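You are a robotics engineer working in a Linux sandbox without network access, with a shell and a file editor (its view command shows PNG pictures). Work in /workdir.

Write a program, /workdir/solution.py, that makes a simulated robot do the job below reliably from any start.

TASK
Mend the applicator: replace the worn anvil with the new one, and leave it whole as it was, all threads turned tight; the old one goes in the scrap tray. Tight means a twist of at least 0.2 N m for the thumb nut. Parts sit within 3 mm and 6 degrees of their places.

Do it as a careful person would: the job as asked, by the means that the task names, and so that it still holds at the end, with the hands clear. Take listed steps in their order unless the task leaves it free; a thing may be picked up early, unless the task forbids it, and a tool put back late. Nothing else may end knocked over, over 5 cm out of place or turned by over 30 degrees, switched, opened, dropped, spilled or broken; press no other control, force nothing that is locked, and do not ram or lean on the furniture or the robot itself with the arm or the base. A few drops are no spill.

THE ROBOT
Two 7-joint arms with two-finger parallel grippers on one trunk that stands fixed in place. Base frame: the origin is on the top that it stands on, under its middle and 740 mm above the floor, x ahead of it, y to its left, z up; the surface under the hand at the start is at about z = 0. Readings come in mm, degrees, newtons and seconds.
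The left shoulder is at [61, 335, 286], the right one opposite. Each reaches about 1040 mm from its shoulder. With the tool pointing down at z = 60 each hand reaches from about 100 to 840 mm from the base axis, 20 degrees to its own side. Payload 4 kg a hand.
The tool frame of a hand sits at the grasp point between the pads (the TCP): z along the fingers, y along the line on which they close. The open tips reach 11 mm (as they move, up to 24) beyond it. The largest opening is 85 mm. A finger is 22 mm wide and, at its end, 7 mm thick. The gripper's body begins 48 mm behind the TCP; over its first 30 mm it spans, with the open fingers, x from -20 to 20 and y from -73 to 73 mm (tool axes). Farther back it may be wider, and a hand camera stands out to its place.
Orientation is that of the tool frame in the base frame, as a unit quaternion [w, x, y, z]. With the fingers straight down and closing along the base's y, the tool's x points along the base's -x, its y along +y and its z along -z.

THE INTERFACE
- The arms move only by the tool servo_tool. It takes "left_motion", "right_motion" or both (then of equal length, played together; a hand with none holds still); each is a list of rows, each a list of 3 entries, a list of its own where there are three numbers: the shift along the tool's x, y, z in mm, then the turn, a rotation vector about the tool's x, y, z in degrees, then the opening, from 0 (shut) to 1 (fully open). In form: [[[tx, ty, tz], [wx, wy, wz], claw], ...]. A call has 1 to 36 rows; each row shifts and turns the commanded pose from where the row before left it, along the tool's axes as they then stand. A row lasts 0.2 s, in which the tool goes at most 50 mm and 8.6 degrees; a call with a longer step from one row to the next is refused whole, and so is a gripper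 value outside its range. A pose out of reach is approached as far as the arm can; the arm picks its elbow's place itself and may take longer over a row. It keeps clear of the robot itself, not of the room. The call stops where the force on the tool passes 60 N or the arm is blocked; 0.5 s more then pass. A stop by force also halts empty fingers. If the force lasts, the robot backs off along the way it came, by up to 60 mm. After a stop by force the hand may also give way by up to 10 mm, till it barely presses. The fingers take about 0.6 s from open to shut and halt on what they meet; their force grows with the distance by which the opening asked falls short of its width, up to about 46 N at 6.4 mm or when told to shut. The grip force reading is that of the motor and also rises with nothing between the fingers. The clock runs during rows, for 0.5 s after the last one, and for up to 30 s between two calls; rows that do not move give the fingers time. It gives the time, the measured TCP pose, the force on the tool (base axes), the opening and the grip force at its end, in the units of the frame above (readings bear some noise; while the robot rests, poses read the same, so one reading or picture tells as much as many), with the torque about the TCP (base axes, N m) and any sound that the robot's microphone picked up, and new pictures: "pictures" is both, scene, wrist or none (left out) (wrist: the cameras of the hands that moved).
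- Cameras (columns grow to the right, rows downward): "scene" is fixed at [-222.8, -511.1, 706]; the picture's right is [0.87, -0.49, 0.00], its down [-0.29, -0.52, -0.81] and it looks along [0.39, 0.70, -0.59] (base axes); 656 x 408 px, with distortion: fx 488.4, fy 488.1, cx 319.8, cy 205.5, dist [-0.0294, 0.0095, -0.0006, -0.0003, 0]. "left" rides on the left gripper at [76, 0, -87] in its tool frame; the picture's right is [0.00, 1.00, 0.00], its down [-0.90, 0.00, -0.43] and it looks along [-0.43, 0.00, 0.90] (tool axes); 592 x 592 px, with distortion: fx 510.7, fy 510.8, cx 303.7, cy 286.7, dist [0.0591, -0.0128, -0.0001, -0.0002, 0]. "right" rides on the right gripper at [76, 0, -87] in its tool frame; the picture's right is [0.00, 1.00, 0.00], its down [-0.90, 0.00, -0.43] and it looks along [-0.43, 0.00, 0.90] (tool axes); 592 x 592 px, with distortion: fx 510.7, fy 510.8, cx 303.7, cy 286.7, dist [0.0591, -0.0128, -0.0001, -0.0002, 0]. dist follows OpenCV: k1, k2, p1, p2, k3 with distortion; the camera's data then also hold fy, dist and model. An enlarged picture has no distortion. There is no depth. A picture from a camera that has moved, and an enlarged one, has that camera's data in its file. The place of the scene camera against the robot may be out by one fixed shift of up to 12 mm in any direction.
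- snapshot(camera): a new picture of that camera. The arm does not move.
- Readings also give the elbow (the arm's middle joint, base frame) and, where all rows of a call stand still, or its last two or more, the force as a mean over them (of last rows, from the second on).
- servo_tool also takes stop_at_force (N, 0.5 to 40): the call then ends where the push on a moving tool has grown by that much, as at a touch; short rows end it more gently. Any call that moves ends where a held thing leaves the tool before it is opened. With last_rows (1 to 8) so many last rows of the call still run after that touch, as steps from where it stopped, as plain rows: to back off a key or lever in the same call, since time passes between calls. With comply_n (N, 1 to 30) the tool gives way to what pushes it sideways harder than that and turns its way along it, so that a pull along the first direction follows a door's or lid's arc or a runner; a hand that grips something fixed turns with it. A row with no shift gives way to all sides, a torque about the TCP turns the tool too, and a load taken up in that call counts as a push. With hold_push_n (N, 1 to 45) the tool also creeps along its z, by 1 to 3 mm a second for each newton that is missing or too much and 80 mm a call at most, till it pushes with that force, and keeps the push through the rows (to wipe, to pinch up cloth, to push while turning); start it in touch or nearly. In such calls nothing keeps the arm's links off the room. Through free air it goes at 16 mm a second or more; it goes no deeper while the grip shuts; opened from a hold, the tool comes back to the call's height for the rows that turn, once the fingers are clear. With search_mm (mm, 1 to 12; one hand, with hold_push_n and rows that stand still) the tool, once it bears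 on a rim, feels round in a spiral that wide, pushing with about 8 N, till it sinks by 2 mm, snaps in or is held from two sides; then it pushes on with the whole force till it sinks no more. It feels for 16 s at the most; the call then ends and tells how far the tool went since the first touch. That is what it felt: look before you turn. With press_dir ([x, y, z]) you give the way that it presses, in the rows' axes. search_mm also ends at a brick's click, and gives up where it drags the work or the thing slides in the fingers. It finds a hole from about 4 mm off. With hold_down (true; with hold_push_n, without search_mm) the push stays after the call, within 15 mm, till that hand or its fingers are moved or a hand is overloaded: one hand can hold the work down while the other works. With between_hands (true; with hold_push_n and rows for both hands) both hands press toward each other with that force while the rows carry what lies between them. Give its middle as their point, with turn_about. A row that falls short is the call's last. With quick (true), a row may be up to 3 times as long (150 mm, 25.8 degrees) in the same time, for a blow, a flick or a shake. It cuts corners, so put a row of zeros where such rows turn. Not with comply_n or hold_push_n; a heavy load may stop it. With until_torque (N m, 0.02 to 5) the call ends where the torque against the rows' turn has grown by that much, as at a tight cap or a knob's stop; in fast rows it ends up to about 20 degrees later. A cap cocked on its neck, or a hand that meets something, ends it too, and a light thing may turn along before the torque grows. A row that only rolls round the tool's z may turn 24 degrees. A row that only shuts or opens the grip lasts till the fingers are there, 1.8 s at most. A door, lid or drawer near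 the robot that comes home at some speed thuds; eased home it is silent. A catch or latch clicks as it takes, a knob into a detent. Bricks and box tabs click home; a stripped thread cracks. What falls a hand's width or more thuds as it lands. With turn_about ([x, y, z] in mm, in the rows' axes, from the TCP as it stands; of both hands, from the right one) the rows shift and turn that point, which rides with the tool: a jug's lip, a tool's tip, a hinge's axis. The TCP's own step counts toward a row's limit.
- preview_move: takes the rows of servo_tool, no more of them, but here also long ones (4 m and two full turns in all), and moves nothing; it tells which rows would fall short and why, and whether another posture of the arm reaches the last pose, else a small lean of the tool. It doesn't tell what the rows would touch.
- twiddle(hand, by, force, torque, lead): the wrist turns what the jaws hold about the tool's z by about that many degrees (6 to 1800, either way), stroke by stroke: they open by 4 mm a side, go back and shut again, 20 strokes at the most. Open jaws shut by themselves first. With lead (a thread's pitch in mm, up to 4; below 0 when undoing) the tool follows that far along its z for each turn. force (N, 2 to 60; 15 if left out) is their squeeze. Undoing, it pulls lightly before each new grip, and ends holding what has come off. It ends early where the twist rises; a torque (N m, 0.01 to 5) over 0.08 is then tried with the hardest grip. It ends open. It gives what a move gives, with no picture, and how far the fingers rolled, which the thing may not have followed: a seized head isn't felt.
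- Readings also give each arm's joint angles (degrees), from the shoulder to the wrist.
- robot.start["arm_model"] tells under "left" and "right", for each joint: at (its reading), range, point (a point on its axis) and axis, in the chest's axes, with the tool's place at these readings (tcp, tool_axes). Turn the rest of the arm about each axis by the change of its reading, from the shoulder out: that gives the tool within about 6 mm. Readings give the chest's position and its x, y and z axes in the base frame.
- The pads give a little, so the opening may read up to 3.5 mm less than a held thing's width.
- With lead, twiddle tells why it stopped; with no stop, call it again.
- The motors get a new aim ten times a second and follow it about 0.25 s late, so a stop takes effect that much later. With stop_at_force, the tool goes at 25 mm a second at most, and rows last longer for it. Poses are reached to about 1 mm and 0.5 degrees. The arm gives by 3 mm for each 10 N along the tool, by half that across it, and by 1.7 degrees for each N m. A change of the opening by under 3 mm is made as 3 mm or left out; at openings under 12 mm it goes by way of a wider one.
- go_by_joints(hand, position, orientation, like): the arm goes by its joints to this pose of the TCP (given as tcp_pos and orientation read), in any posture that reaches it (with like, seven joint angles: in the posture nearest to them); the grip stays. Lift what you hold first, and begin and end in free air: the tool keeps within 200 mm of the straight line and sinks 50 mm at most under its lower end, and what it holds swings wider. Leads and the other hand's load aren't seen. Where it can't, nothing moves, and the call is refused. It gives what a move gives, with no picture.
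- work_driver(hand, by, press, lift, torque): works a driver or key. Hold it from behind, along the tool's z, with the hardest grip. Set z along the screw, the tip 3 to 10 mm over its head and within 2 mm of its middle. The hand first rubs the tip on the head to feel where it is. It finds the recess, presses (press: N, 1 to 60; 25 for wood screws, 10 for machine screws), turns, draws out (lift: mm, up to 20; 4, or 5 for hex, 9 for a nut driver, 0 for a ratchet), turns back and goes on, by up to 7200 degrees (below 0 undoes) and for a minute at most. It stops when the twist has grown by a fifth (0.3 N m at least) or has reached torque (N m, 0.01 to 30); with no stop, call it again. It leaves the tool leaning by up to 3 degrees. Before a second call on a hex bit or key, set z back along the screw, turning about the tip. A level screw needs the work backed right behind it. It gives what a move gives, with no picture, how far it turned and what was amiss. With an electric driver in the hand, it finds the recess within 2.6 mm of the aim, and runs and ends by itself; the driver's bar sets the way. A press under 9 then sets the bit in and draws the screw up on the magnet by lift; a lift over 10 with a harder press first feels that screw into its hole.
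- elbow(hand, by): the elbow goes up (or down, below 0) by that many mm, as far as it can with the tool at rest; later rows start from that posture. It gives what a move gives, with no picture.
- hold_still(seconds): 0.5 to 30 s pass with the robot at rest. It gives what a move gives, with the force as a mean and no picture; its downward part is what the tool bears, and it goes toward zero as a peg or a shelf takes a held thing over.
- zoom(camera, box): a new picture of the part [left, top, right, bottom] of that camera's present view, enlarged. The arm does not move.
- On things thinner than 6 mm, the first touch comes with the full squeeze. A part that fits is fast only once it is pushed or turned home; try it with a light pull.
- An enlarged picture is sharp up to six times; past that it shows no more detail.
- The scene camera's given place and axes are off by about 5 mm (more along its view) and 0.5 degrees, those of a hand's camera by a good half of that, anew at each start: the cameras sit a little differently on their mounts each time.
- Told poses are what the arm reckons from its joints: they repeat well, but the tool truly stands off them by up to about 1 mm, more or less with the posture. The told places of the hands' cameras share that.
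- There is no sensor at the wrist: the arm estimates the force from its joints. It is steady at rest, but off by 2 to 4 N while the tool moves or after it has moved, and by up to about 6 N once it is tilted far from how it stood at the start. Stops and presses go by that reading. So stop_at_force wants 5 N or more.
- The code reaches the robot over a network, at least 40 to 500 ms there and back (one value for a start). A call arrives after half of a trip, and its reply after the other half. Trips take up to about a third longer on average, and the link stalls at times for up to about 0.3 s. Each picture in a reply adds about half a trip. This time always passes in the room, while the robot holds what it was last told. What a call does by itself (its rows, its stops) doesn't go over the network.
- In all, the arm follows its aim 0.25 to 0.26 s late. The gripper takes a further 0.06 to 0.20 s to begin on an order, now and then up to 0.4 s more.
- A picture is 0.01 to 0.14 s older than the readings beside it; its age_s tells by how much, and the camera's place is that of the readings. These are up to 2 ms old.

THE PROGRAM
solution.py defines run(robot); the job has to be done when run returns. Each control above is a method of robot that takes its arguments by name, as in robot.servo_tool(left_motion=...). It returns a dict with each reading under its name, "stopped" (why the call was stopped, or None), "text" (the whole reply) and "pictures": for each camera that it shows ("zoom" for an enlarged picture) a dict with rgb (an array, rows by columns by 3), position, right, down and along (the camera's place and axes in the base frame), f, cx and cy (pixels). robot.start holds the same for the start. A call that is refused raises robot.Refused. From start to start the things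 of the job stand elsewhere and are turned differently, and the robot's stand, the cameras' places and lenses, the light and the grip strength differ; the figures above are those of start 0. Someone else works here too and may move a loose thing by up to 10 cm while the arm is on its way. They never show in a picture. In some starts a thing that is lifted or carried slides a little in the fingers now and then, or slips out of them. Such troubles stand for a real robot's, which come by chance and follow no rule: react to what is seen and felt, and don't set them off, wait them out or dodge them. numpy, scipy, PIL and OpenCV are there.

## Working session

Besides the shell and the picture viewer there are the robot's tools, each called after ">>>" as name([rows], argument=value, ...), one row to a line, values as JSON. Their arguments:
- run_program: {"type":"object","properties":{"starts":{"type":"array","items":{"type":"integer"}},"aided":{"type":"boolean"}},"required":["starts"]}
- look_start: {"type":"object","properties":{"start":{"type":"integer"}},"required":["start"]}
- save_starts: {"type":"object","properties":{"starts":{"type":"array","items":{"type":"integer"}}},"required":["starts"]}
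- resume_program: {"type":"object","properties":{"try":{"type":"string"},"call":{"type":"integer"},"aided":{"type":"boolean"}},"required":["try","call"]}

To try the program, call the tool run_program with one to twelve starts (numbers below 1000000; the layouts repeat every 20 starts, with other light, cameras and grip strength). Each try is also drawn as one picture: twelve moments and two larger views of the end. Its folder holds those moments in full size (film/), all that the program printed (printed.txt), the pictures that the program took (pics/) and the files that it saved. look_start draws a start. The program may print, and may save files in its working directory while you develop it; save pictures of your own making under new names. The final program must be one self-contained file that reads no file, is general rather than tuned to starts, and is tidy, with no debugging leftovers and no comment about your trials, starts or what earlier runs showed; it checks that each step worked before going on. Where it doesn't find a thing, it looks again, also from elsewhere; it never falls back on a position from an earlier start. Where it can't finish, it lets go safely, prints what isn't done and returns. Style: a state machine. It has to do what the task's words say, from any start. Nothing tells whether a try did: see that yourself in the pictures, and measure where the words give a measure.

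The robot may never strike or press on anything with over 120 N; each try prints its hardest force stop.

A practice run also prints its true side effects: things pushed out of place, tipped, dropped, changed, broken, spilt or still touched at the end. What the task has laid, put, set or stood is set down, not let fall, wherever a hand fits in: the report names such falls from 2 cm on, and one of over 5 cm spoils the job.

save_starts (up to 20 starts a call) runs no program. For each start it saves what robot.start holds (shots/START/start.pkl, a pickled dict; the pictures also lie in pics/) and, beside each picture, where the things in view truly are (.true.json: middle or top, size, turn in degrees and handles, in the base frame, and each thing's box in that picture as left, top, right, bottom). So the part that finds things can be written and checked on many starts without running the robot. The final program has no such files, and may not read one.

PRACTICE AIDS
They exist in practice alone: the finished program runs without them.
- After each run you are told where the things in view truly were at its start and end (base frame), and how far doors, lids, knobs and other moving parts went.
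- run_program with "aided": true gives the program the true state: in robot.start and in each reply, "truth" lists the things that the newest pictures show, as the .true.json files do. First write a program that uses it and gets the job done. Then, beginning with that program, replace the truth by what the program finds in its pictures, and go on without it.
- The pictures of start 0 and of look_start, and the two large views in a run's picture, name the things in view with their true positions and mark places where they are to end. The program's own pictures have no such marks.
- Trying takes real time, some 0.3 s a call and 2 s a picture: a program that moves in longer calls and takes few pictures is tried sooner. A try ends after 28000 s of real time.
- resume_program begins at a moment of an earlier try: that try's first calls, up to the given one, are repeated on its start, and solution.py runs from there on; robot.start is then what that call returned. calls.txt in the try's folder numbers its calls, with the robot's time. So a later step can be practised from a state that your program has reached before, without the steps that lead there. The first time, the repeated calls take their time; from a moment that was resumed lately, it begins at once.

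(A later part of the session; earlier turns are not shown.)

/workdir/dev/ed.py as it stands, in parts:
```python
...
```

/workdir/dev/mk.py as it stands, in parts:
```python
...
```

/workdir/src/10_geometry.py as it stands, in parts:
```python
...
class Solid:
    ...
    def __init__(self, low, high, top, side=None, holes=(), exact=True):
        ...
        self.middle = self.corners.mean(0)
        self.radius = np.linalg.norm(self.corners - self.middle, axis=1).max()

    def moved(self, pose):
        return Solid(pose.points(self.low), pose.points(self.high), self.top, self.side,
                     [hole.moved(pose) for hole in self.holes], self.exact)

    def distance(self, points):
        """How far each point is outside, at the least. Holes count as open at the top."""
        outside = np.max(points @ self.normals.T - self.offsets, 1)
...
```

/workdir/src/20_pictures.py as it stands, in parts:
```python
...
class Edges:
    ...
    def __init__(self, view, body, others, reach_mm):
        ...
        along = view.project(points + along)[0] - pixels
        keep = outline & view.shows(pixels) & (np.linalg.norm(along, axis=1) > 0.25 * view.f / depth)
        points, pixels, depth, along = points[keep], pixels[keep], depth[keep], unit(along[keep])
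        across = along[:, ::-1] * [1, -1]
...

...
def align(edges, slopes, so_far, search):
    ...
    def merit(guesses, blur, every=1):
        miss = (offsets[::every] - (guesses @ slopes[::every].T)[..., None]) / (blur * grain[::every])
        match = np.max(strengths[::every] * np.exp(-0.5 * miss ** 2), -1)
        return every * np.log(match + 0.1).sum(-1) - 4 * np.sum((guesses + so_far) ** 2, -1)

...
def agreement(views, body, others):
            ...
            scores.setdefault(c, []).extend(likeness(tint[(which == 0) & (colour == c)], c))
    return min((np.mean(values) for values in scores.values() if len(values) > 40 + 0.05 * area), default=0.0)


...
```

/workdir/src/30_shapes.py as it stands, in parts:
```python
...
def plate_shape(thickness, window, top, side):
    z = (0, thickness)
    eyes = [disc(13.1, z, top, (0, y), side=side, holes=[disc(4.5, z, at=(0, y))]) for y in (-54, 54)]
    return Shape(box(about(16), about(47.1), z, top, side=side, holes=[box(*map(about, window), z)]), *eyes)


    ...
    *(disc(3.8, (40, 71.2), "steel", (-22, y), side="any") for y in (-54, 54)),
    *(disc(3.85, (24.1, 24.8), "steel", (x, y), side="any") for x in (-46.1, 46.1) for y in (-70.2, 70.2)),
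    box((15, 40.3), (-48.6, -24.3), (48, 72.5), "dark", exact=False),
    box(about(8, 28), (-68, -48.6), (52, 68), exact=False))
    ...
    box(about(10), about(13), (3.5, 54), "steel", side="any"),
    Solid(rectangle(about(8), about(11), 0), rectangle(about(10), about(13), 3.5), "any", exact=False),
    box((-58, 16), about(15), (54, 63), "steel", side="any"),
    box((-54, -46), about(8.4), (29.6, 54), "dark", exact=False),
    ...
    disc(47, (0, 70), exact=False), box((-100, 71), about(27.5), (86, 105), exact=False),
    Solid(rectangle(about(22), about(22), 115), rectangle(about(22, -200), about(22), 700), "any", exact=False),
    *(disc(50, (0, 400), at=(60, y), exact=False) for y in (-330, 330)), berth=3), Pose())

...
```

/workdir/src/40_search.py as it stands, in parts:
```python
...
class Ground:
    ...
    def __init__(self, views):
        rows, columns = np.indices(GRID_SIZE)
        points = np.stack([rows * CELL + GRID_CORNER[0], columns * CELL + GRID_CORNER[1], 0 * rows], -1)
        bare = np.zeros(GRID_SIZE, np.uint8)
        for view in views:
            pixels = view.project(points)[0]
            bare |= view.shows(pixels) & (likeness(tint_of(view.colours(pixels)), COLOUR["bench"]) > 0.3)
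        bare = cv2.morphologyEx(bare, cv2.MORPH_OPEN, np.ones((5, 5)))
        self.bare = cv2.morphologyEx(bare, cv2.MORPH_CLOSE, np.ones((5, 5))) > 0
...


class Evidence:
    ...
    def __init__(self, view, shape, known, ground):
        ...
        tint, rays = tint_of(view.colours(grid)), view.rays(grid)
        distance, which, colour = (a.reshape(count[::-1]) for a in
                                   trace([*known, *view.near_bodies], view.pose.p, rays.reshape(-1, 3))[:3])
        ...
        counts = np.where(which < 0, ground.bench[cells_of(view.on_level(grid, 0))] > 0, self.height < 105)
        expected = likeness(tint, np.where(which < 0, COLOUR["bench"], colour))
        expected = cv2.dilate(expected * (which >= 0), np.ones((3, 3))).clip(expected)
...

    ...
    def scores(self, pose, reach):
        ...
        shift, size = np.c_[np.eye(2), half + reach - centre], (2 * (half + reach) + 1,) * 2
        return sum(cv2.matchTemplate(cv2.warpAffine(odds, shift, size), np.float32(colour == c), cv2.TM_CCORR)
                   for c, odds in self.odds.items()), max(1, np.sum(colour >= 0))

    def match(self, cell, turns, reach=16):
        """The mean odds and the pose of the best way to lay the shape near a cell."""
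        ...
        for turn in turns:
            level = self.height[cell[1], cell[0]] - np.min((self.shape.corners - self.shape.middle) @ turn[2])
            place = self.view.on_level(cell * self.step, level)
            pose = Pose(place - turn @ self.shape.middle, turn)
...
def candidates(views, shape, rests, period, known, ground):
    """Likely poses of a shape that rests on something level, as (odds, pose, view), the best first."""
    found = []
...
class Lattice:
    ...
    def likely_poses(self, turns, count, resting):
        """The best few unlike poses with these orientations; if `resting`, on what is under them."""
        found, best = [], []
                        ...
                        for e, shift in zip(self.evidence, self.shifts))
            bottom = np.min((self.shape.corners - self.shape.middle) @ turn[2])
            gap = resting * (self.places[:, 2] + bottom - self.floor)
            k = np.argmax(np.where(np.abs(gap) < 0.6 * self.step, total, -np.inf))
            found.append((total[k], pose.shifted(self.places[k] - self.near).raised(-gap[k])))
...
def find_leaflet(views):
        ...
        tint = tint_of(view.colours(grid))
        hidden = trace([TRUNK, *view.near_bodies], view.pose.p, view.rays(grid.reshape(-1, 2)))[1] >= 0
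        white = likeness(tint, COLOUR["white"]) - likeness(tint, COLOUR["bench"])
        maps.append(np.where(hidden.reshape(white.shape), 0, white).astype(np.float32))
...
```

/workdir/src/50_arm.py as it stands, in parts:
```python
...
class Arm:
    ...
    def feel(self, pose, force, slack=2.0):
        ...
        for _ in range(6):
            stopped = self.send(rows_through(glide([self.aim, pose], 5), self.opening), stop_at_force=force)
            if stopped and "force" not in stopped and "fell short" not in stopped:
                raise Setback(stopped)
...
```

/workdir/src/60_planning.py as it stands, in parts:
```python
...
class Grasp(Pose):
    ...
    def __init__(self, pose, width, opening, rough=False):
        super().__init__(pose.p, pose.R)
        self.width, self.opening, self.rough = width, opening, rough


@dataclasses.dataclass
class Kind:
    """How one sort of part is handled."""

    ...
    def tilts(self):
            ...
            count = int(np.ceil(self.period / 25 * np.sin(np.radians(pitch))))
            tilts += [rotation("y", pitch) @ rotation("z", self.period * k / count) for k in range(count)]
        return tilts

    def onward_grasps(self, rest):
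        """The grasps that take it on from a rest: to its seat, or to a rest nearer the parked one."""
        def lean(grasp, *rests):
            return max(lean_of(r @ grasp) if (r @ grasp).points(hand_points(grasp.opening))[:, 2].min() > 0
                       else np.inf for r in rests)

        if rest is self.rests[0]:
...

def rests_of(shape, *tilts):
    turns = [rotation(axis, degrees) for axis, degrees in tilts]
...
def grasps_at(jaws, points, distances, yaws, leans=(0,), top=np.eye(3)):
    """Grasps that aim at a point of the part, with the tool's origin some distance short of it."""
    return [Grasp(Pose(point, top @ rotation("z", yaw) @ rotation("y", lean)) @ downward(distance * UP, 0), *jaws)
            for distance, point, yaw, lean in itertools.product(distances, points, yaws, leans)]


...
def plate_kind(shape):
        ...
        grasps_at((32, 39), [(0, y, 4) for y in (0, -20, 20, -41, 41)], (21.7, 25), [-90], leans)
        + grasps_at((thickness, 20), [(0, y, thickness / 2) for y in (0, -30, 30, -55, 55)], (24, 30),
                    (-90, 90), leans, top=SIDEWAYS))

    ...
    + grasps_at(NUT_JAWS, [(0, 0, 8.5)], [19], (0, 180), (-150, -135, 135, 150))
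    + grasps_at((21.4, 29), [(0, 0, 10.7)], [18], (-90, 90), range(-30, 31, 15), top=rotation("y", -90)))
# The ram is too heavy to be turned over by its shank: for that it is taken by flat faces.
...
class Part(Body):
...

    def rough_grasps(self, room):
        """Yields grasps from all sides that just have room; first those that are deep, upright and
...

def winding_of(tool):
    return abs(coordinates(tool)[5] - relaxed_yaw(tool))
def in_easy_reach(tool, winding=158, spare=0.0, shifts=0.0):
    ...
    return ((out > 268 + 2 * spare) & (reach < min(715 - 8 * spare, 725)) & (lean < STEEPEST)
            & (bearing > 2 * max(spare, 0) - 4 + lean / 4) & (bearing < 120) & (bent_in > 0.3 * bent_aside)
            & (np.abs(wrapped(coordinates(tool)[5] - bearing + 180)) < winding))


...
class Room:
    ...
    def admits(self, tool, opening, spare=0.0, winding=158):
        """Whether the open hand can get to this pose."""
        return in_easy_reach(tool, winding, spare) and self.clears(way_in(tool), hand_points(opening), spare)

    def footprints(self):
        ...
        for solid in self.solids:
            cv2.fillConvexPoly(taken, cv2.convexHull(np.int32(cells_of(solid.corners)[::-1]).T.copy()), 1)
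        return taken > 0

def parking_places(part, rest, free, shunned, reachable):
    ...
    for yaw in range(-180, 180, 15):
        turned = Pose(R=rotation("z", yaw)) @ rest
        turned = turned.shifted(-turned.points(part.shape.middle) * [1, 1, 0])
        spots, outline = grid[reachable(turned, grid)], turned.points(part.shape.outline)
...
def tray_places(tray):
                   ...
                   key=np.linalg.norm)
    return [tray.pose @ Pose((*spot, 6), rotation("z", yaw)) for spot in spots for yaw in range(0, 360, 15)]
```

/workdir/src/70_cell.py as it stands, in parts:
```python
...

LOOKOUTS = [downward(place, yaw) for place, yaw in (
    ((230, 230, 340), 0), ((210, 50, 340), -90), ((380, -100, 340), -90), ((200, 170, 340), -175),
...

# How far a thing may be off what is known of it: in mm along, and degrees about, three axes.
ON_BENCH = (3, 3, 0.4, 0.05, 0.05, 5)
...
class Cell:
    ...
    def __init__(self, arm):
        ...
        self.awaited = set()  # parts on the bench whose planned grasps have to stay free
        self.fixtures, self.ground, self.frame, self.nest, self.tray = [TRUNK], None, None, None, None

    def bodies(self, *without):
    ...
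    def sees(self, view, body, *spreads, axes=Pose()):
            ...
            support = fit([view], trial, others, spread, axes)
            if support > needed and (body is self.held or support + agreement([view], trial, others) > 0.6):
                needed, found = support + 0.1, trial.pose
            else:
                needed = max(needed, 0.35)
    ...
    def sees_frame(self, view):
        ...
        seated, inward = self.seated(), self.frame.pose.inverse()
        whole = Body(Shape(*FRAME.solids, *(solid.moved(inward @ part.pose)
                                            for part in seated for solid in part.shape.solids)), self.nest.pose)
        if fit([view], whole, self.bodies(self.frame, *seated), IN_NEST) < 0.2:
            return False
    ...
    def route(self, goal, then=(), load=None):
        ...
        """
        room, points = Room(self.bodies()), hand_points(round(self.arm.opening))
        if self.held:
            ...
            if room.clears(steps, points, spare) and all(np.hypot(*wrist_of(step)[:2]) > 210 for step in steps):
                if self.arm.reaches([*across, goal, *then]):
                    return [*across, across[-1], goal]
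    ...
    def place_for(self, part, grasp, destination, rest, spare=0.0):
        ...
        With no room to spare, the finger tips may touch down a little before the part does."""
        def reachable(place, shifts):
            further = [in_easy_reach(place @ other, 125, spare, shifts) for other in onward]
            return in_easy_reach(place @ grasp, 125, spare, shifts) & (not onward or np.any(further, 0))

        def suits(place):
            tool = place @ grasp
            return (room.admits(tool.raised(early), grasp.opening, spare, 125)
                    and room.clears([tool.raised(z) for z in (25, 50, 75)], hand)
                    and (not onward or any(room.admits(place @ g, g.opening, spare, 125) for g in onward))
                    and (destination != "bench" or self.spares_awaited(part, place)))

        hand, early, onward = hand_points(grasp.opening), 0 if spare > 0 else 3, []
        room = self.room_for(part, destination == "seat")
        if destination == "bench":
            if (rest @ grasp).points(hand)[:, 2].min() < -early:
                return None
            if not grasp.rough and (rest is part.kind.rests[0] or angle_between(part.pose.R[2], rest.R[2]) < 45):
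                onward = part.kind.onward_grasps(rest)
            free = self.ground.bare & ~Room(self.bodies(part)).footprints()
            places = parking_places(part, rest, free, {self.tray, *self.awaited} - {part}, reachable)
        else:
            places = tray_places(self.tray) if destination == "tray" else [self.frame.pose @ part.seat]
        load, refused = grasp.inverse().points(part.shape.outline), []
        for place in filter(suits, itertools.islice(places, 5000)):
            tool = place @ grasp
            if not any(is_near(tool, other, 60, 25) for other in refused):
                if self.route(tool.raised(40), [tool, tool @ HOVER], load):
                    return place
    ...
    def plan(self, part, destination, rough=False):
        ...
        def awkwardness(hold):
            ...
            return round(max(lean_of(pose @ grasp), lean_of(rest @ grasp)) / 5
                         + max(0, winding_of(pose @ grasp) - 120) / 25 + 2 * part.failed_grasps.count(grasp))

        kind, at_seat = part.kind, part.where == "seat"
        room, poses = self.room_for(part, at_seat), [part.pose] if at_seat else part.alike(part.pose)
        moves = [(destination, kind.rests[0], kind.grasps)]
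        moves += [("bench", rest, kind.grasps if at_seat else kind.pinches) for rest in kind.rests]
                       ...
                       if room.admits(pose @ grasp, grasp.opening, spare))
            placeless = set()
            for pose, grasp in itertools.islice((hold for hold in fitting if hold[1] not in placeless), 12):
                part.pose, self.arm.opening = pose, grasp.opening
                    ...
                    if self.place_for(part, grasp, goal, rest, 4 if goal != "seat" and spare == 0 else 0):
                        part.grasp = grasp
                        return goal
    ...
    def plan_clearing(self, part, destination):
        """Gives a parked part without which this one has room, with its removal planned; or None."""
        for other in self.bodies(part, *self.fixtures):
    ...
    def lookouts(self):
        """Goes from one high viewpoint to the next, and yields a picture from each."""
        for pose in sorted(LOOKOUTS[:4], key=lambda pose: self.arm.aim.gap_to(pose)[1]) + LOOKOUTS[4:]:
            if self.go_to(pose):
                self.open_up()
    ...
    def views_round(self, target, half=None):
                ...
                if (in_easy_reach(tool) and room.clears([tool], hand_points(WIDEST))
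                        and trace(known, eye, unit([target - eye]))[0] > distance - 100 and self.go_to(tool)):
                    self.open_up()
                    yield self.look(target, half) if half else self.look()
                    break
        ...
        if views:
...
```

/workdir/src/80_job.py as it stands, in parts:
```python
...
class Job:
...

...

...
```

```bash
cd /workdir/dev; cat > /tmp/tidy1.py <<'EOF'
from ed import sub
open('/workdir/src/00_head.py','w').write('''"""Replaces the worn anvil of a crimping applicator with the new one.

The right arm does the work, guided by its hand camera; the left one is stowed. Ram, thumb nuts,
guide and keeper come off and are parked on the bench, the worn anvil goes to the scrap tray, the
new one into the pocket, and the rest goes back in reverse order, with both nuts turned tight.

Things are found and measured by fitting models of their shapes and colours to the pictures. `Job`
is the state machine: every state checks its own result, and a failed check leads to `recover`,
which frees the hand and looks for the part anew. Units are mm, degrees, N and N m.
"""

import dataclasses
import functools
import itertools

import cv2
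import numpy as np
from scipy.spatial.transform import Rotation
''')
# pictures
sub('20','''        keep = outline & view.shows(pixels) & (np.linalg.norm(along, axis=1) > 0.25 * view.f / depth)
''','''        sidelong = np.linalg.norm(along, axis=1) > 0.25 * view.f / depth
        keep = outline & sidelong & view.shows(pixels)
''')
sub('20','''        miss = (offsets[::every] - (guesses @ slopes[::every].T)[..., None]) / (blur * grain[::every])
''','''        shifts = guesses @ slopes[::every].T
        miss = (offsets[::every] - shifts[..., None]) / (blur * grain[::every])
''')
sub('20','''    return min((np.mean(values) for values in scores.values() if len(values) > 40 + 0.05 * area), default=0.0)
''','''    means = [np.mean(values) for values in scores.values() if len(values) > 40 + 0.05 * area]
    return min(means, default=0.0)
''')
# shapes
sub('30','''    eyes = [disc(13.1, z, top, (0, y), side=side, holes=[disc(4.5, z, at=(0, y))]) for y in (-54, 54)]
    return Shape(box(about(16), about(47.1), z, top, side=side, holes=[box(*map(about, window), z)]), *eyes)
''','''    bar = box(about(16), about(47.1), z, top, side=side, holes=[box(*map(about, window), z)])
    return Shape(bar, *(disc(13.1, z, top, (0, y), side=side, holes=[disc(4.5, z, at=(0, y))])
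                        for y in (-54, 54)))
''')
sub('30','''"steel", (x, y), side="any") for x in (-46.1, 46.1) for y''','''"steel", (x, y), side="any")
      for x in (-46.1, 46.1) for y''')
sub('30','''rectangle(about(10), about(13), 3.5), "any", exact=False),''','''rectangle(about(10), about(13), 3.5),
          "any", exact=False),''')
sub('30','''rectangle(about(22, -200), about(22), 700), "any", exact=False),''','''rectangle(about(22, -200), about(22), 700),
          "any", exact=False),''')
# search
sub('40','''        rows, columns = np.indices(GRID_SIZE)
        points = np.stack([rows * CELL + GRID_CORNER[0], columns * CELL + GRID_CORNER[1], 0 * rows], -1)
''','''        x, y = np.indices(GRID_SIZE) * CELL + GRID_CORNER[:, None, None]
        points = np.stack([x, y, 0 * x], -1)
''')
sub('40','''            bare |= view.shows(pixels) & (likeness(tint_of(view.colours(pixels)), COLOUR["bench"]) > 0.3)
''','''            blue = likeness(tint_of(view.colours(pixels)), COLOUR["bench"]) > 0.3
            bare |= view.shows(pixels) & blue
''')
sub('40','''        distance, which, colour = (a.reshape(count[::-1]) for a in''','''        hits = trace([*known, *view.near_bodies], view.pose.p, rays.reshape(-1, 3))
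        distance, which, colour = (a.reshape(count[::-1]) for a in hits[:3])
        rise = np.minimum(distance, 1e4) * rays[..., 2]
        self.height = np.where(which < 0, 0, view.pose.p[2] + rise)
        on_bench = ground.bench[cells_of(view.on_level(grid, 0))] > 0
        counts = np.where(which < 0, on_bench, self.height < 105)
''', end='        expected = likeness(tint, np.where')
sub('40','''        return sum(cv2.matchTemplate(cv2.warpAffine(odds''','''        total = sum(cv2.matchTemplate(cv2.warpAffine(odds, shift, size), np.float32(colour == c),
                                      cv2.TM_CCORR) for c, odds in self.odds.items())
        return total, max(1, np.sum(colour >= 0))

''', end='    def match(self')
sub('40','''            level = self.height[cell[1], cell[0]] - np.min((self.shape.corners - self.shape.middle) @ turn[2])
''','''            level = self.height[cell[1], cell[0]] + self.shape.resting_height(turn)
''')
sub('40','''            bottom = np.min((self.shape.corners - self.shape.middle) @ turn[2])
            gap = resting * (self.places[:, 2] + bottom - self.floor)
''','''            gap = resting * (self.places[:, 2] - self.shape.resting_height(turn) - self.floor)
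''')
sub('10','''        self.radius = np.linalg.norm(self.corners - self.middle, axis=1).max()


class Body:''','''        self.radius = np.linalg.norm(self.corners - self.middle, axis=1).max()

    def resting_height(self, turn):
        """How high its middle is above its lowest point, when it is so turned."""
        return -np.min((self.corners - self.middle) @ turn[2])


class Body:''')
sub('40','''"""Likely poses of a shape that rests on something level, as (odds, pose, view), the best first."""''','''"""Likely poses of a shape that rests on something level: (odds, pose, view), the best first."""''')
sub('40','''"""The best few unlike poses with these orientations; if `resting`, on what is under them."""''','''"""The best few unlike poses with these orientations; if `resting`, on what is below."""''')
sub('40','''        hidden = trace([TRUNK, *view.near_bodies], view.pose.p, view.rays(grid.reshape(-1, 2)))[1] >= 0
''','''        rays = view.rays(grid.reshape(-1, 2))
        hidden = trace([TRUNK, *view.near_bodies], view.pose.p, rays)[1] >= 0
''')
# arm
sub('50','''            stopped = self.send(rows_through(glide([self.aim, pose], 5), self.opening), stop_at_force=force)
''','''            rows = rows_through(glide([self.aim, pose], 5), self.opening)
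            stopped = self.send(rows, stop_at_force=force)
''')
# planning
sub('60','''            tilts += [rotation("y", pitch) @ rotation("z", self.period * k / count) for k in range(count)]
''','''            tilts += [rotation("y", pitch) @ rotation("z", self.period * k / count)
                      for k in range(count)]
''')
sub('60','''        """The grasps that take it on from a rest''','''        """The grasps that take it on from a rest: to its seat, or to one nearer the parked rest."""
        def lean(grasp, *rests):
            tools = [r @ grasp for r in rests]
            return max(map(lean_of, tools)) if min(lowest(t, grasp) for t in tools) > 0 else np.inf

        if rest is self.rests[0]:
            return self.grasps[:2]
        leans = [min(lean(grasp, rest, better) for better in self.rests[:self.rests.index(rest)])
                 for grasp in self.pinches]
        limit = min(STEEPEST, min(leans) + 6)
        return [grasp for grasp, lean in zip(self.pinches, leans) if lean < limit]


''', end='def rests_of')
sub('60','''        def lean(grasp, *rests):
            tools = [r @ grasp for r in rests]
            return max(map(lean_of, tools)) if min(lowest(t, grasp) for t in tools) > 0 else np.inf
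''','''        def lean(grasp, *rests):
            return max(lean_of(r @ grasp) if grasp.lowest(r) > 0 else np.inf for r in rests)
''')
sub('60','''        self.width, self.opening, self.rough = width, opening, rough
''','''        self.width, self.opening, self.rough = width, opening, rough

    def lowest(self, pose):
        """The height of the open hand's lowest point, with the part at this pose."""
        return (pose @ self).points(hand_points(self.opening))[:, 2].min()
''')
sub('60','''    return [Grasp(Pose(point, top @ rotation("z", yaw) @ rotation("y", lean)) @ downward(distance * UP, 0), *jaws)
''','''    return [Grasp(Pose(point, top @ rotation("z", yaw) @ rotation("y", lean))
                  @ downward(distance * UP, 0), *jaws)
''')
sub('60','''        + grasps_at((thickness, 20), [(0, y, thickness / 2) for y in (0, -30, 30, -55, 55)], (24, 30),
                    (-90, 90), leans''','''        + grasps_at((thickness, 20), [(0, y, thickness / 2) for y in (0, -30, 30, -55, 55)],
                    (24, 30), (-90, 90), leans''')
sub('60','''(-90, 90), range(-30, 31, 15), top=rotation("y", -90)))''','''(-90, 90), range(-30, 31, 15), top=SIDEWAYS.T))''')
sub('60','''    def rough_grasps(self, room):''','''    def deep_holds(self, points, facing):
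        """Yields (doubt, grasp) for a hand that faces the part so. The part has to be widest a
        little behind the finger tips; the doubt is least for a deep hold near its middle."""
        x, y, z = facing.inverse().points(points).T
        reach = int(self.shape.radius / 3.5)
        for aside, depth in itertools.product(3.5 * np.arange(-reach, reach + 1), (4.2, 8, 13, 20)):
            under = np.abs(x - aside) < 12
            tips = z.min(where=under, initial=np.inf) + depth
            between, behind = y[under & (z < tips)], y[under & (z < tips - 3)]
            if len(behind) > 15 and max(6, np.ptp(between) - 0.7) < np.ptp(behind) < WIDEST - 7:
                width, centre = round(np.ptp(between)), (between.min() + between.max()) / 2
                tool = facing @ Pose((aside, centre, tips - tip_reach(width)))
                skew = width - np.ptp(np.r_[centre, y[(np.abs(x - aside) < 4) & (z < tips)]])
                doubt = np.hypot(aside, centre) + 2 * skew + width / 3 + 150 / depth
                yield doubt, Grasp(tool, width, width + 5, rough=True)

    def rough_grasps(self, room):
        """Yields grasps from all sides that just have room, the surest and most upright first."""
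        points, ranked = np.vstack([self.shape.edges[:, :3], self.shape.outline]), []
        yaws = np.arange(0, 360, 15) + heading(self.pose.R[:, np.ptp(points, 0).argmax()])
        for roll, lean, yaw in itertools.product(LEANS, LEANS, yaws):
            turn = Pose(R=rotation("y", lean) @ rotation("x", roll))
            facing = self.pose.inverse() @ downward(self.middle, yaw) @ turn
            ranked += [(doubt + (abs(lean) + abs(roll)) / 3, grasp)
                       for doubt, grasp in self.deep_holds(points, facing)]
        itself, failed = Room([Body(self.shape, self.pose)]), [g for g in self.failed_grasps if g]
        for _, grasp in sorted(ranked, key=lambda entry: entry[0]):
            tool = self.pose @ grasp
            if (room.admits(tool, grasp.opening, -12)
                    and itself.clears([tool], hand_points(grasp.opening), -12)
                    and not any(is_near(grasp, other, 8, 20) for other in failed)):
                yield grasp


''', end='def winding_of')
sub('60','''            & (bearing > 2 * max(spare, 0) - 4 + lean / 4) & (bearing < 120) & (bent_in > 0.3 * bent_aside)
''','''            & (bearing > 2 * max(spare, 0) - 4 + lean / 4) & (bearing < 120)
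            & (bent_in > 0.3 * bent_aside)
''')
sub('60','''        return in_easy_reach(tool, winding, spare) and self.clears(way_in(tool), hand_points(opening), spare)
''','''        return (in_easy_reach(tool, winding, spare)
                and self.clears(way_in(tool), hand_points(opening), spare))
''')
sub('60','''            cv2.fillConvexPoly(taken, cv2.convexHull(np.int32(cells_of(solid.corners)[::-1]).T.copy()), 1)
''','''            corners = np.int32(cells_of(solid.corners)[::-1]).T.copy()
            cv2.fillConvexPoly(taken, cv2.convexHull(corners), 1)
''')
sub('60','''rotation("z", yaw)) for spot in spots for yaw in range(0, 360, 15)]''','''rotation("z", yaw))
            for spot in spots for yaw in range(0, 360, 15)]''')
# cell
sub('70','''LOOKOUTS = [''','''# High poses from which the camera sees the bench; places by which a route may go round things.
LOOKOUTS = [downward((x, y, 340), yaw) for x, y, yaw in (
    (230, 230, 0), (210, 50, -90), (380, -100, -90), (200, 170, -175),
    (130, 90, -215), (120, 20, -20), (190, 230, -110), (250, -20, -150))]
HUBS = [(170, 60), (250, 20), (200, 160), (230, -120), (255, -200), (215, -165)]
# Heights at which the hand and its load may cross the bench, each with a distance to spare.
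LANES = [(80, 10), *itertools.product((120, 165, 220, 290), (10, 0))]

''', end='# How far a thing may be off')
sub('70','''        self.fixtures, self.ground, self.frame, self.nest, self.tray = [TRUNK], None, None, None, None
''','''        self.fixtures = [TRUNK]
        self.ground = self.frame = self.nest = self.tray = None
''')
sub('70','''            if support > needed and (body is self.held or support + agreement([view], trial, others) > 0.6):
''','''            if support > needed and (body is self.held
                                     or support + agreement([view], trial, others) > 0.6):
''')
sub('70','''        whole = Body(Shape(*FRAME.solids, *(solid.moved(inward @ part.pose)''','''        fitted = [solid.moved(inward @ part.pose) for part in seated for solid in part.shape.solids]
        whole = Body(Shape(*FRAME.solids, *fitted), self.nest.pose)
''', end='        if fit([view], whole')
sub('70','''        room, points = Room(self.bodies()), hand_points(round(self.arm.opening))''','''        def lifted(pose, level):
            return pose.raised(max(0, level - pose.points(points)[:, 2].min()))

        room, points = Room(self.bodies()), hand_points(round(self.arm.opening))
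        if self.held:
            load = self.hold.points(self.held.shape.outline)
        points = points if load is None else np.vstack([points, load])
        room.allow(lifted(self.arm.aim, LANES[-1][0]).points(points))
        refusals = 0
        for (level, spare), hub in itertools.product(LANES, (None, *HUBS)):
            across = [lifted(self.arm.aim, level), lifted(goal, level)]
            if hub:
                across[1:1] = [Pose((*hub, pose.p[2]), pose.R) for pose in across]
            steps = glide(across, 15, 6)
            if (room.clears(steps, points, spare)
                    and all(np.hypot(*wrist_of(step)[:2]) > 210 for step in steps)):
''', end='                if self.arm.reaches([*across')
sub('70','''        def reachable(place, shifts):''','''        def reachable(place, shifts):
            def by(way):
                return in_easy_reach(place @ way, 125, spare, shifts)
            return by(grasp) & (not onward or np.any([by(way) for way in onward], 0))

        def suits(place):
            tool = place @ grasp
            further = (room.admits(place @ way, way.opening, spare, 125) for way in onward)
            return (room.admits(tool.raised(early), grasp.opening, spare, 125)
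                    and room.clears([tool.raised(z) for z in (25, 50, 75)], hand)
                    and (not onward or any(further))
                    and (destination != "bench" or self.spares_awaited(part, place)))

        hand, early, onward = hand_points(grasp.opening), 0 if spare > 0 else 3, []
        room, places = self.room_for(part, destination == "seat"), [self.frame.pose @ part.seat]
        if destination == "tray":
            places = tray_places(self.tray)
        elif destination == "bench":
            if grasp.lowest(rest) < -early:
                return None
            turned_over = angle_between(part.pose.R[2], rest.R[2]) >= 45
            if not grasp.rough and (rest is part.kind.rests[0] or not turned_over):
                onward = part.kind.onward_grasps(rest)
            free = self.ground.bare & ~Room(self.bodies(part)).footprints()
            shunned = {self.tray, *self.awaited} - {part}
            places = parking_places(part, rest, free, shunned, reachable)
''', end='        load, refused = grasp')
sub('70','''                         + max(0, winding_of(pose @ grasp) - 120) / 25 + 2 * part.failed_grasps.count(grasp))
''','''                         + max(0, winding_of(pose @ grasp) - 120) / 25
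                         + 2 * part.failed_grasps.count(grasp))
''')
sub('70','''        room, poses = self.room_for(part, at_seat), [part.pose] if at_seat else part.alike(part.pose)
''','''        room = self.room_for(part, at_seat)
        poses = [part.pose] if at_seat else part.alike(part.pose)
''')
sub('70','''            placeless = set()
''','''            placeless, leeway = set(), 4 if goal != "seat" and spare == 0 else 0
            for pose, grasp in itertools.islice((h for h in fitting if h[1] not in placeless), 12):
                part.pose, self.arm.opening = pose, grasp.opening
                if self.route(pose @ grasp @ HOVER, [pose @ grasp]):
                    if self.place_for(part, grasp, goal, rest, leeway):
''', end='                        part.grasp = grasp')
sub('70','''"""Gives a parked part without which this one has room, with its removal planned; or None."""''','''"""Gives a parked part that is in this one's way, with its removal planned; or None."""''')
sub('70','''        for pose in sorted(LOOKOUTS[:4], key=lambda pose: self.arm.aim.gap_to(pose)[1]) + LOOKOUTS[4:]:
''','''        first = sorted(LOOKOUTS[:4], key=lambda pose: self.arm.aim.gap_to(pose)[1])
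        for pose in first + LOOKOUTS[4:]:
''')
sub('70','''                        and trace(known, eye, unit([target - eye]))[0] > distance - 100 and self.go_to(tool)):
''','''                        and trace(known, eye, unit([target - eye]))[0] > distance - 100
                        and self.go_to(tool)):
''')
sub('70','''"""Looks for a body near a point: at the guessed poses, in its rests, or else at any of the tilts."""''','''"""Looks for a body near a point: at the guessed poses, in its rests, or else tilted."""''')
sub('70','''            resting = lattice.likely_poses(spins_of([rest.R for rest in rests], period), 5, resting=True)
''','''            turns = spins_of([rest.R for rest in rests], period)
            resting = lattice.likely_poses(turns, 5, resting=True)
''')
sub('70','''        """Searches the bench for a body, first round''','''        """Searches the bench for a body, first near a point if given; says whether it is found."""
        first = [] if near is None else itertools.islice(self.views_round(near), 1)
        shape, tried = body.shape, []
        for view in itertools.chain(first, self.lookouts()):
            known = self.bodies(body)
            for odds, pose, _ in candidates([view], shape, rests, period, known, self.ground):
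                point = pose.points(shape.middle)
                fresh = all(np.linalg.norm(point - other) > 1.5 * shape.radius for other in tried)
                if odds > 0.25 and fresh:
''', end='                    tried.append(point)')
sub('70','''        ways = kind.rests, kind.period, kind.tilts()''','''        ways, guesses = (kind.rests, kind.period, kind.tilts()), [seat, seat.raised(7)]
        by_seat = near is not None and np.linalg.norm((near - seat.p)[:2]) < 40
        if not (by_seat and self.examine(part, seat.points(part.shape.middle), *ways, guesses)
''', end='                or self.find(part, *ways, near)')
sub('70','''        if np.hypot(*off.p[:2]) < 4 and part.pose.p[2] < kind.mouth - 1 and seat.gap_to(part.pose)[1] < 15:
''','''        in_line = np.hypot(*off.p[:2]) < 4 and seat.gap_to(part.pose)[1] < 15
        if in_line and part.pose.p[2] < kind.mouth - 1:
''')
sub('70','''        if len(views) < 2 or calibrate(views, applicator, finger_views) < 0.35 or abs(applicator.pose.p[2]) > 3:
''','''        if (len(views) < 2 or calibrate(views, applicator, finger_views) < 0.35
                or abs(applicator.pose.p[2]) > 3):
''')
# job
sub('80','''        moves = [(name, "bench") for name, part in parts.items() if part.where == "bench" and not part.stands()]
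''','''        moves = [(name, "bench") for name, part in parts.items()
                 if part.where == "bench" and not part.stands()]
''')
sub('80','''            if self.part is part and not (part.where == "bench" and cell.plan(part, "bench", rough=True)):
''','''            if self.part is part and not (part.where == "bench"
                                          and cell.plan(part, "bench", rough=True)):
''')
sub('80','''            ends.append(next((turn for turn in reversed(poses) if self.arm.reaches(poses[turn])), 0))
''','''            reached = (turn for turn in reversed(poses) if self.arm.reaches(poses[turn]))
            ends.append(next(reached, 0))
''')
sub('80','''            free = arm.aim.raised(max(0, cell.frame.pose.p[2] + part.kind.mouth + 8 - part.pose.p[2]))
''','''            mouth = cell.frame.pose.p[2] + part.kind.mouth
            free = arm.aim.raised(max(0, mouth + 8 - part.pose.p[2]))
''')
sub('80','''        rests = part.kind.rests if self.destination == "bench" else part.kind.rests[:1]''','''        kind, destination = part.kind, self.destination
        rests = kind.rests if destination == "bench" else kind.rests[:1]
        grasp = Grasp(cell.hold.inverse(), part.grasp.width, part.grasp.opening, part.grasp.rough)
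        above = {"bench": 25, "tray": 55, "seat": kind.mouth + 15 - part.seat.p[2]}[destination]
        if grasp.rough:
            rest, above = part.as_it_is(), above + part.shape.radius
            rests = [rest.raised(max(0, -grasp.lowest(rest)))]
        places = (cell.place_for(part, grasp, destination, rest, spare)
                  for rest in rests for spare in (4, 0))
        self.goal = next(filter(None, places), None)
        if self.goal is None:
            if destination == "bench":
                self.make_do()
            raise Setback(f"the hand cannot bring the {part.name} to the {destination}")
        cell.travel(self.goal.raised(above) @ cell.hold.inverse())
        return self.insert if destination == "seat" else self.set_down

''', end='    def set_down')
sub('80','''        if arm.feel(tool.raised(-4), 8, slack=7) > 9 + 10 * len(part.failed_grasps) and not part.grasp.rough:
''','''        short = arm.feel(tool.raised(-4), 8, slack=7)
        if short > 9 + 10 * len(part.failed_grasps) and not part.grasp.rough:
''')
sub('80','''        cell, part = self.cell, self.part
        part.where, part.home, part.pose = "bench", False, part.pose.raised(min(0, 30 - part.middle[2]))
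        if np.linalg.norm((part.middle - cell.tray.middle)[:2]) < cell.tray.shape.radius + part.shape.radius:
            cell.examine(cell.tray, cell.tray.middle, [Pose()], 180, guesses=[cell.tray.pose])
''','''        cell, part, tray = self.cell, self.part, self.cell.tray
        part.where, part.home = "bench", False
        part.pose = part.pose.raised(min(0, 30 - part.middle[2]))
        if np.linalg.norm((part.middle - tray.middle)[:2]) < tray.shape.radius + part.shape.radius:
            cell.examine(tray, tray.middle, [Pose()], 180, guesses=[tray.pose])
''')
sub('80','''        print("Not done: "''','''        done = "the new anvil is in, both nuts are tight and the worn anvil is in the scrap tray"
        print(f"Not done: {'; '.join(undone)}." if undone else f"Done: {done}.")


''', end='def run(robot)')
EOF
PYTHONPATH=. python /tmp/tidy1.py && awk 'length > 100 {print FILENAME":"FNR":"length": "$0}' ../src/*.py; python mk.py 99; diff -r /tmp/src_v21 ../src | grep -c '^>'
```

```text
187
```

```bash
cd /workdir/dev; export OMP_NUM_THREADS=1; (python p1.py $(seq 20 29) > /tmp/p1c.txt 2>&1 &) ; python p1.py $(seq 30 39) > /tmp/p1d.txt 2>&1; sleep 15; f(){ cat $1 $2 | sed 's/ [0-9]*s / /'; }; diff <(f /tmp/p1a.txt /tmp/p1b.txt) <(f /tmp/p1c.txt /tmp/p1d.txt) && echo same; cat g4.py; cat /tmp/t3.py
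python - <<'EOF'
import ast,re,collections
s=open('/workdir/solution.py').read(); t=ast.parse(s)
names=collections.Counter(re.findall(r'[A-Za-z_]\w*',s))
for n in ast.walk(t):
    if isinstance(n,(ast.FunctionDef,ast.ClassDef)) and names[n.name]<2: print('unused',n.name)
    if isinstance(n,ast.Name) and isinstance(n.ctx,ast.Store) and names[n.id]<2: print('unused',n.id)
for f in ast.walk(t):
    if isinstance(f,ast.FunctionDef):
        st={n.id for n in ast.walk(f) if isinstance(n,ast.Name) and isinstance(n.ctx,ast.Store)}|{a.arg for a in f.args.args}
        ld={n.id for n in ast.walk(f) if isinstance(n,ast.Name) and isinstance(n.ctx,ast.Load)}
        u=st-ld-{'_','self'}
        if u: print(f.name,u)
EOF
```

```text
same
"""rough grasps for stuck states: python g4.py run[:call] ..."""
import sys,time; sys.path.insert(0,'/workdir/dev')
from rp import *
for a in sys.argv[1:]:
    run,_,call=a.partition(':'); c=state(run,int(call or 9999)); part=c.parts[c.d['part']]; c.held=None; c.arm.aim=LOOKOUTS[1]; t0=time.time()
    n=0; t1=time.time(); r=c.plan(part,'bench',rough=True)
    print(run,part.name,pstr(part.pose),n,r,r and (np.round(coordinates(part.pose@part.grasp)),part.grasp.width),'%.0fs %.0fs'%(t1-t0,time.time()-t1))
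import sys,time; sys.path.insert(0,'/workdir/dev')
from rp import *
_fit=G['fit']
def fit(views,b,o,sp,axes=Pose()):
    s=_fit(views,b,o,sp,axes); print('      %.2f'%s,'B' if sp==ON_BENCH else 'F' if sp==FALLEN else 'S',pstr(b.pose)); return s
G['fit']=fit
def ex(run,st,pics,name,near,guess=False):
    c=state(run,st); c.held=None; V=[pic(run,n,c) for n in pics]; c.views_round=lambda *a:iter(V); t0=time.time()
    if name=='tray': b=c.tray; ok=c.examine(b,np.array(near,float),[Pose()],180)
    else:
        b=c.parts[name]; k=b.kind; seat=c.frame.pose@b.seat; ok=c.examine(b,np.array(near,float),k.rests,k.period,k.tilts(),[seat,seat.raised(7)] if guess else [])
    print(run,name,ok,pstr(b.pose),'%.1fs'%(time.time()-t0))
if __name__=='__main__':
    ex('016_start45',56,[52],'new anvil',(12,250,25))
    ex('016_start45',56,[42,45],'tray',(175,-115,20))
    ex('016_start55',170,[170,173,176],'far nut',(168,204,69),True)
    c=state('016_start43',266); c.held=None; c.tray.pose=Pose(c.tray.middle*[1,1,0],rotation('z',heading(c.tray.pose.R[:,0]))); p=c.parts['worn anvil']
    for n in (265,268,271,274):
        print(n,[(round(o,2),P.points(p.shape.middle).round().tolist()) for o,P,_ in candidates([pic('016_start43',n,c)],p.shape,p.kind.rests,180,c.bodies(p),c.ground)[:4]])
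unused __matmul__
```

```bash
cd /workdir/dev; export OMP_NUM_THREADS=1; ls /workdir/runs | tail -14; python g4.py 024_start100 024_start103 024_start111 024_start113 2>&1 | tail; python /tmp/t3.py | grep -v '^      ' | cut -c1-200; cat rp.py | head -40
```

```text
023_start97
023_start99
024_start100
024_start103
024_start105
024_start106
024_start108
024_start109
024_start111
024_start113
024_start114
024_start116
024_start117
024_start118
024_start100 worn anvil [143.36 235.38  36.44] yaw -0.85 tilt [-47.31  -0.15] 0 bench (array([ 129.,  235.,   54.,   -0.,    0., -180.]), 24) 0s 2s
024_start103 guide [144.61 148.88  39.  ] yaw 56.20 tilt [-57.29  -0.5 ] 0 bench (array([145., 196.,  71.,  -9.,  15., -60.]), 23) 0s 13s
024_start111 worn anvil [169.34 140.39  46.45] yaw 6.60 tilt [ 4.26 57.1 ] 0 bench (array([170., 161.,  65.,  -0.,   0., -19.]), 46) 0s 2s
024_start113 worn anvil [118.42 156.95  36.72] yaw -2.30 tilt [ -0.36 -51.49] 0 bench (array([ 115.,  115.,   74.,   16.,   -5., -105.]), 16) 0s 4s
016_start45 new anvil True [ 12.57 255.81   0.14] yaw 21.77 tilt [0.01 0.  ] 1.1s
016_start45 tray True [ 170.32 -119.96    0.53] yaw 0.34 tilt [-0.02 -0.02] 1.2s
016_start55 far nut True [168.26 204.1   66.04] yaw 0.05 tilt [0.02 0.37] 4.0s
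265 [(np.float64(1.4), [119.0, -172.0, 28.0]), (np.float64(0.86), [129.0, -172.0, 16.0]), (np.float64(0.38), [129.0, -173.0, 14.0])]
268 []
271 [(np.float64(1.13), [115.0, -173.0, 28.0]), (np.float64(0.98), [110.0, -189.0, 16.0]), (np.float64(0.91), [111.0, -189.0, 14.0]), (np.float64(-1.32), [121.0, -95.0, 8.0])]
274 [(np.float64(0.06), [117.0, -169.0, 27.0]), (np.float64(0.05), [105.0, -186.0, 14.0]), (np.float64(0.05), [116.0, -161.0, 16.0]), (np.float64(-0.35), [141.0, -98.0, 8.0])]
# replay helpers
import sys,os; sys.path.insert(0,'/workdir/dev')
from lib import *
G=load(); globals().update({k:v for k,v in G.items() if not k.startswith('__')})
def PP(t): return None if t is None else Pose(*t)
def state(run,call):
    f=[f for f in sorted(glob.glob(f'/workdir/runs/{run}/s[0-9]*.pkl'),key=lambda f:(f.split('/')[-1][:5],os.path.getmtime(f))) if int(f.split('/')[-1][1:5])<call][-1]; d=pickle.load(open(f,'rb'))
    class A: pass
    a=A(); a.camera=Camera(); a.camera.error=PP(d['error']); a.camera.gain=d['gain']; a.mount=PP(d['mount']); a.aim=PP(d['aim']); a.opening=d['opening']; a.reaches=lambda p:True
    c=Cell(a); c.fixtures=[TRUNK]+[Body(G[n],PP(p)) for n,p in d['fixtures']]
    for b in c.fixtures:
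        if b.shape is FRAME: c.frame=b
        if b.shape is TRAY: c.tray=b
        if b.shape is NEST: c.nest=b
    for n,(p,w,g) in d['parts'].items(): c.parts[n]=Part(n,PP(p),w); c.parts[n].grasp=g and Grasp(PP(g), *d.get('jaws', {}).get(n, (c.parts[n].kind.grasps[0].width, c.parts[n].kind.grasps[0].opening)))
    c.awaited={c.parts[n] for n in d.get('awaited', []) if n in c.parts}
    for n,m in d.get('more',{}).items(): c.parts[n].__dict__.update(m)
    c.held=d['held'] and c.parts[d['held']]; c.hold=PP(d['hold']); c.d=d
    if d['bare'] is not None:
        g=c.ground=Ground([]); n=GRID_SIZE.prod(); g.bare=np.unpackbits(d['bare'])[:n].reshape(GRID_SIZE)>0; g.bench=np.unpackbits(d['bench'])[:n].reshape(GRID_SIZE)
    return c
def pic(run,call,c,width=None):
    d=pickle.load(open(f'/workdir/runs/{run}/v{call:04d}.pkl','rb')); v=View({**d['pic'],'rgb':cv2.imdecode(d['jpg'],1)[...,::-1]},c.arm.camera); v.truth=d['truth']
    c.arm.aim=v.told@c.arm.mount.inverse(); v.near_bodies=[Body(fingers_shape(round(width or d.get('width',85))),c.arm.aim)]
    if c.held: c.held.pose=c.arm.aim@c.hold; v.near_bodies.append(Body(c.held.shape,c.held.pose))
    return v
def calls(run): return [int(f[-8:-4]) for f in sorted(glob.glob(f'/workdir/runs/{run}/v*.pkl'))]
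def raw(v,gamma=.75): return (255*(np.clip(v.raw[::-1,::-1,::-1],0,255)/255)**gamma).astype(np.uint8).copy()
def wire(v,bodies,near=True):
    im=raw(v)[::-1,::-1].copy(); g=np.stack(np.meshgrid(*map(np.arange,v.size)),-1).reshape(-1,2)
    dist,which,col,nrm=trace(list(bodies)+(v.near_bodies if near else []),v.pose.p,v.rays(g)); k=(which*50+np.round(nrm@[3,5,7]/3)).reshape(v.size[::-1])
    e=(k!=np.roll(k,1,0))|(k!=np.roll(k,1,1)); im[e]=(0,255,255); return im[::-1,::-1].copy()
def pstr(P): return f'{P.p} yaw {heading(P.R[:, 0]):.2f} tilt {np.degrees(P.R[:2, 2])}'
if __name__=='__main__':
    run=sys.argv[1]; ims=[]; L=[]
    for a in sys.argv[2:]:
        if '_' in a: run=a; continue
        n=int(a.rstrip('r')); c=state(run,n+ (1 if a.endswith('n') else 0)); v=pic(run,n,c); ims.append(raw(v) if a.endswith('r') else wire(v,c.bodies()[1:])); L.append(f'{run} {a}')
    os.system('rm -f /workdir/pics/m.png'); montage(ims,min(len(ims),4),size=400 if len(ims)>3 else 500,labels=L)
```

```bash
cd /workdir; python dev/mk.py 99; rm -rf /tmp/src_v22; cp -r src /tmp/src_v22; grep -n "open(\|pickle\|truth" solution.py; wc solution.py
```

```text
 1922 10926 93071 solution.py
```

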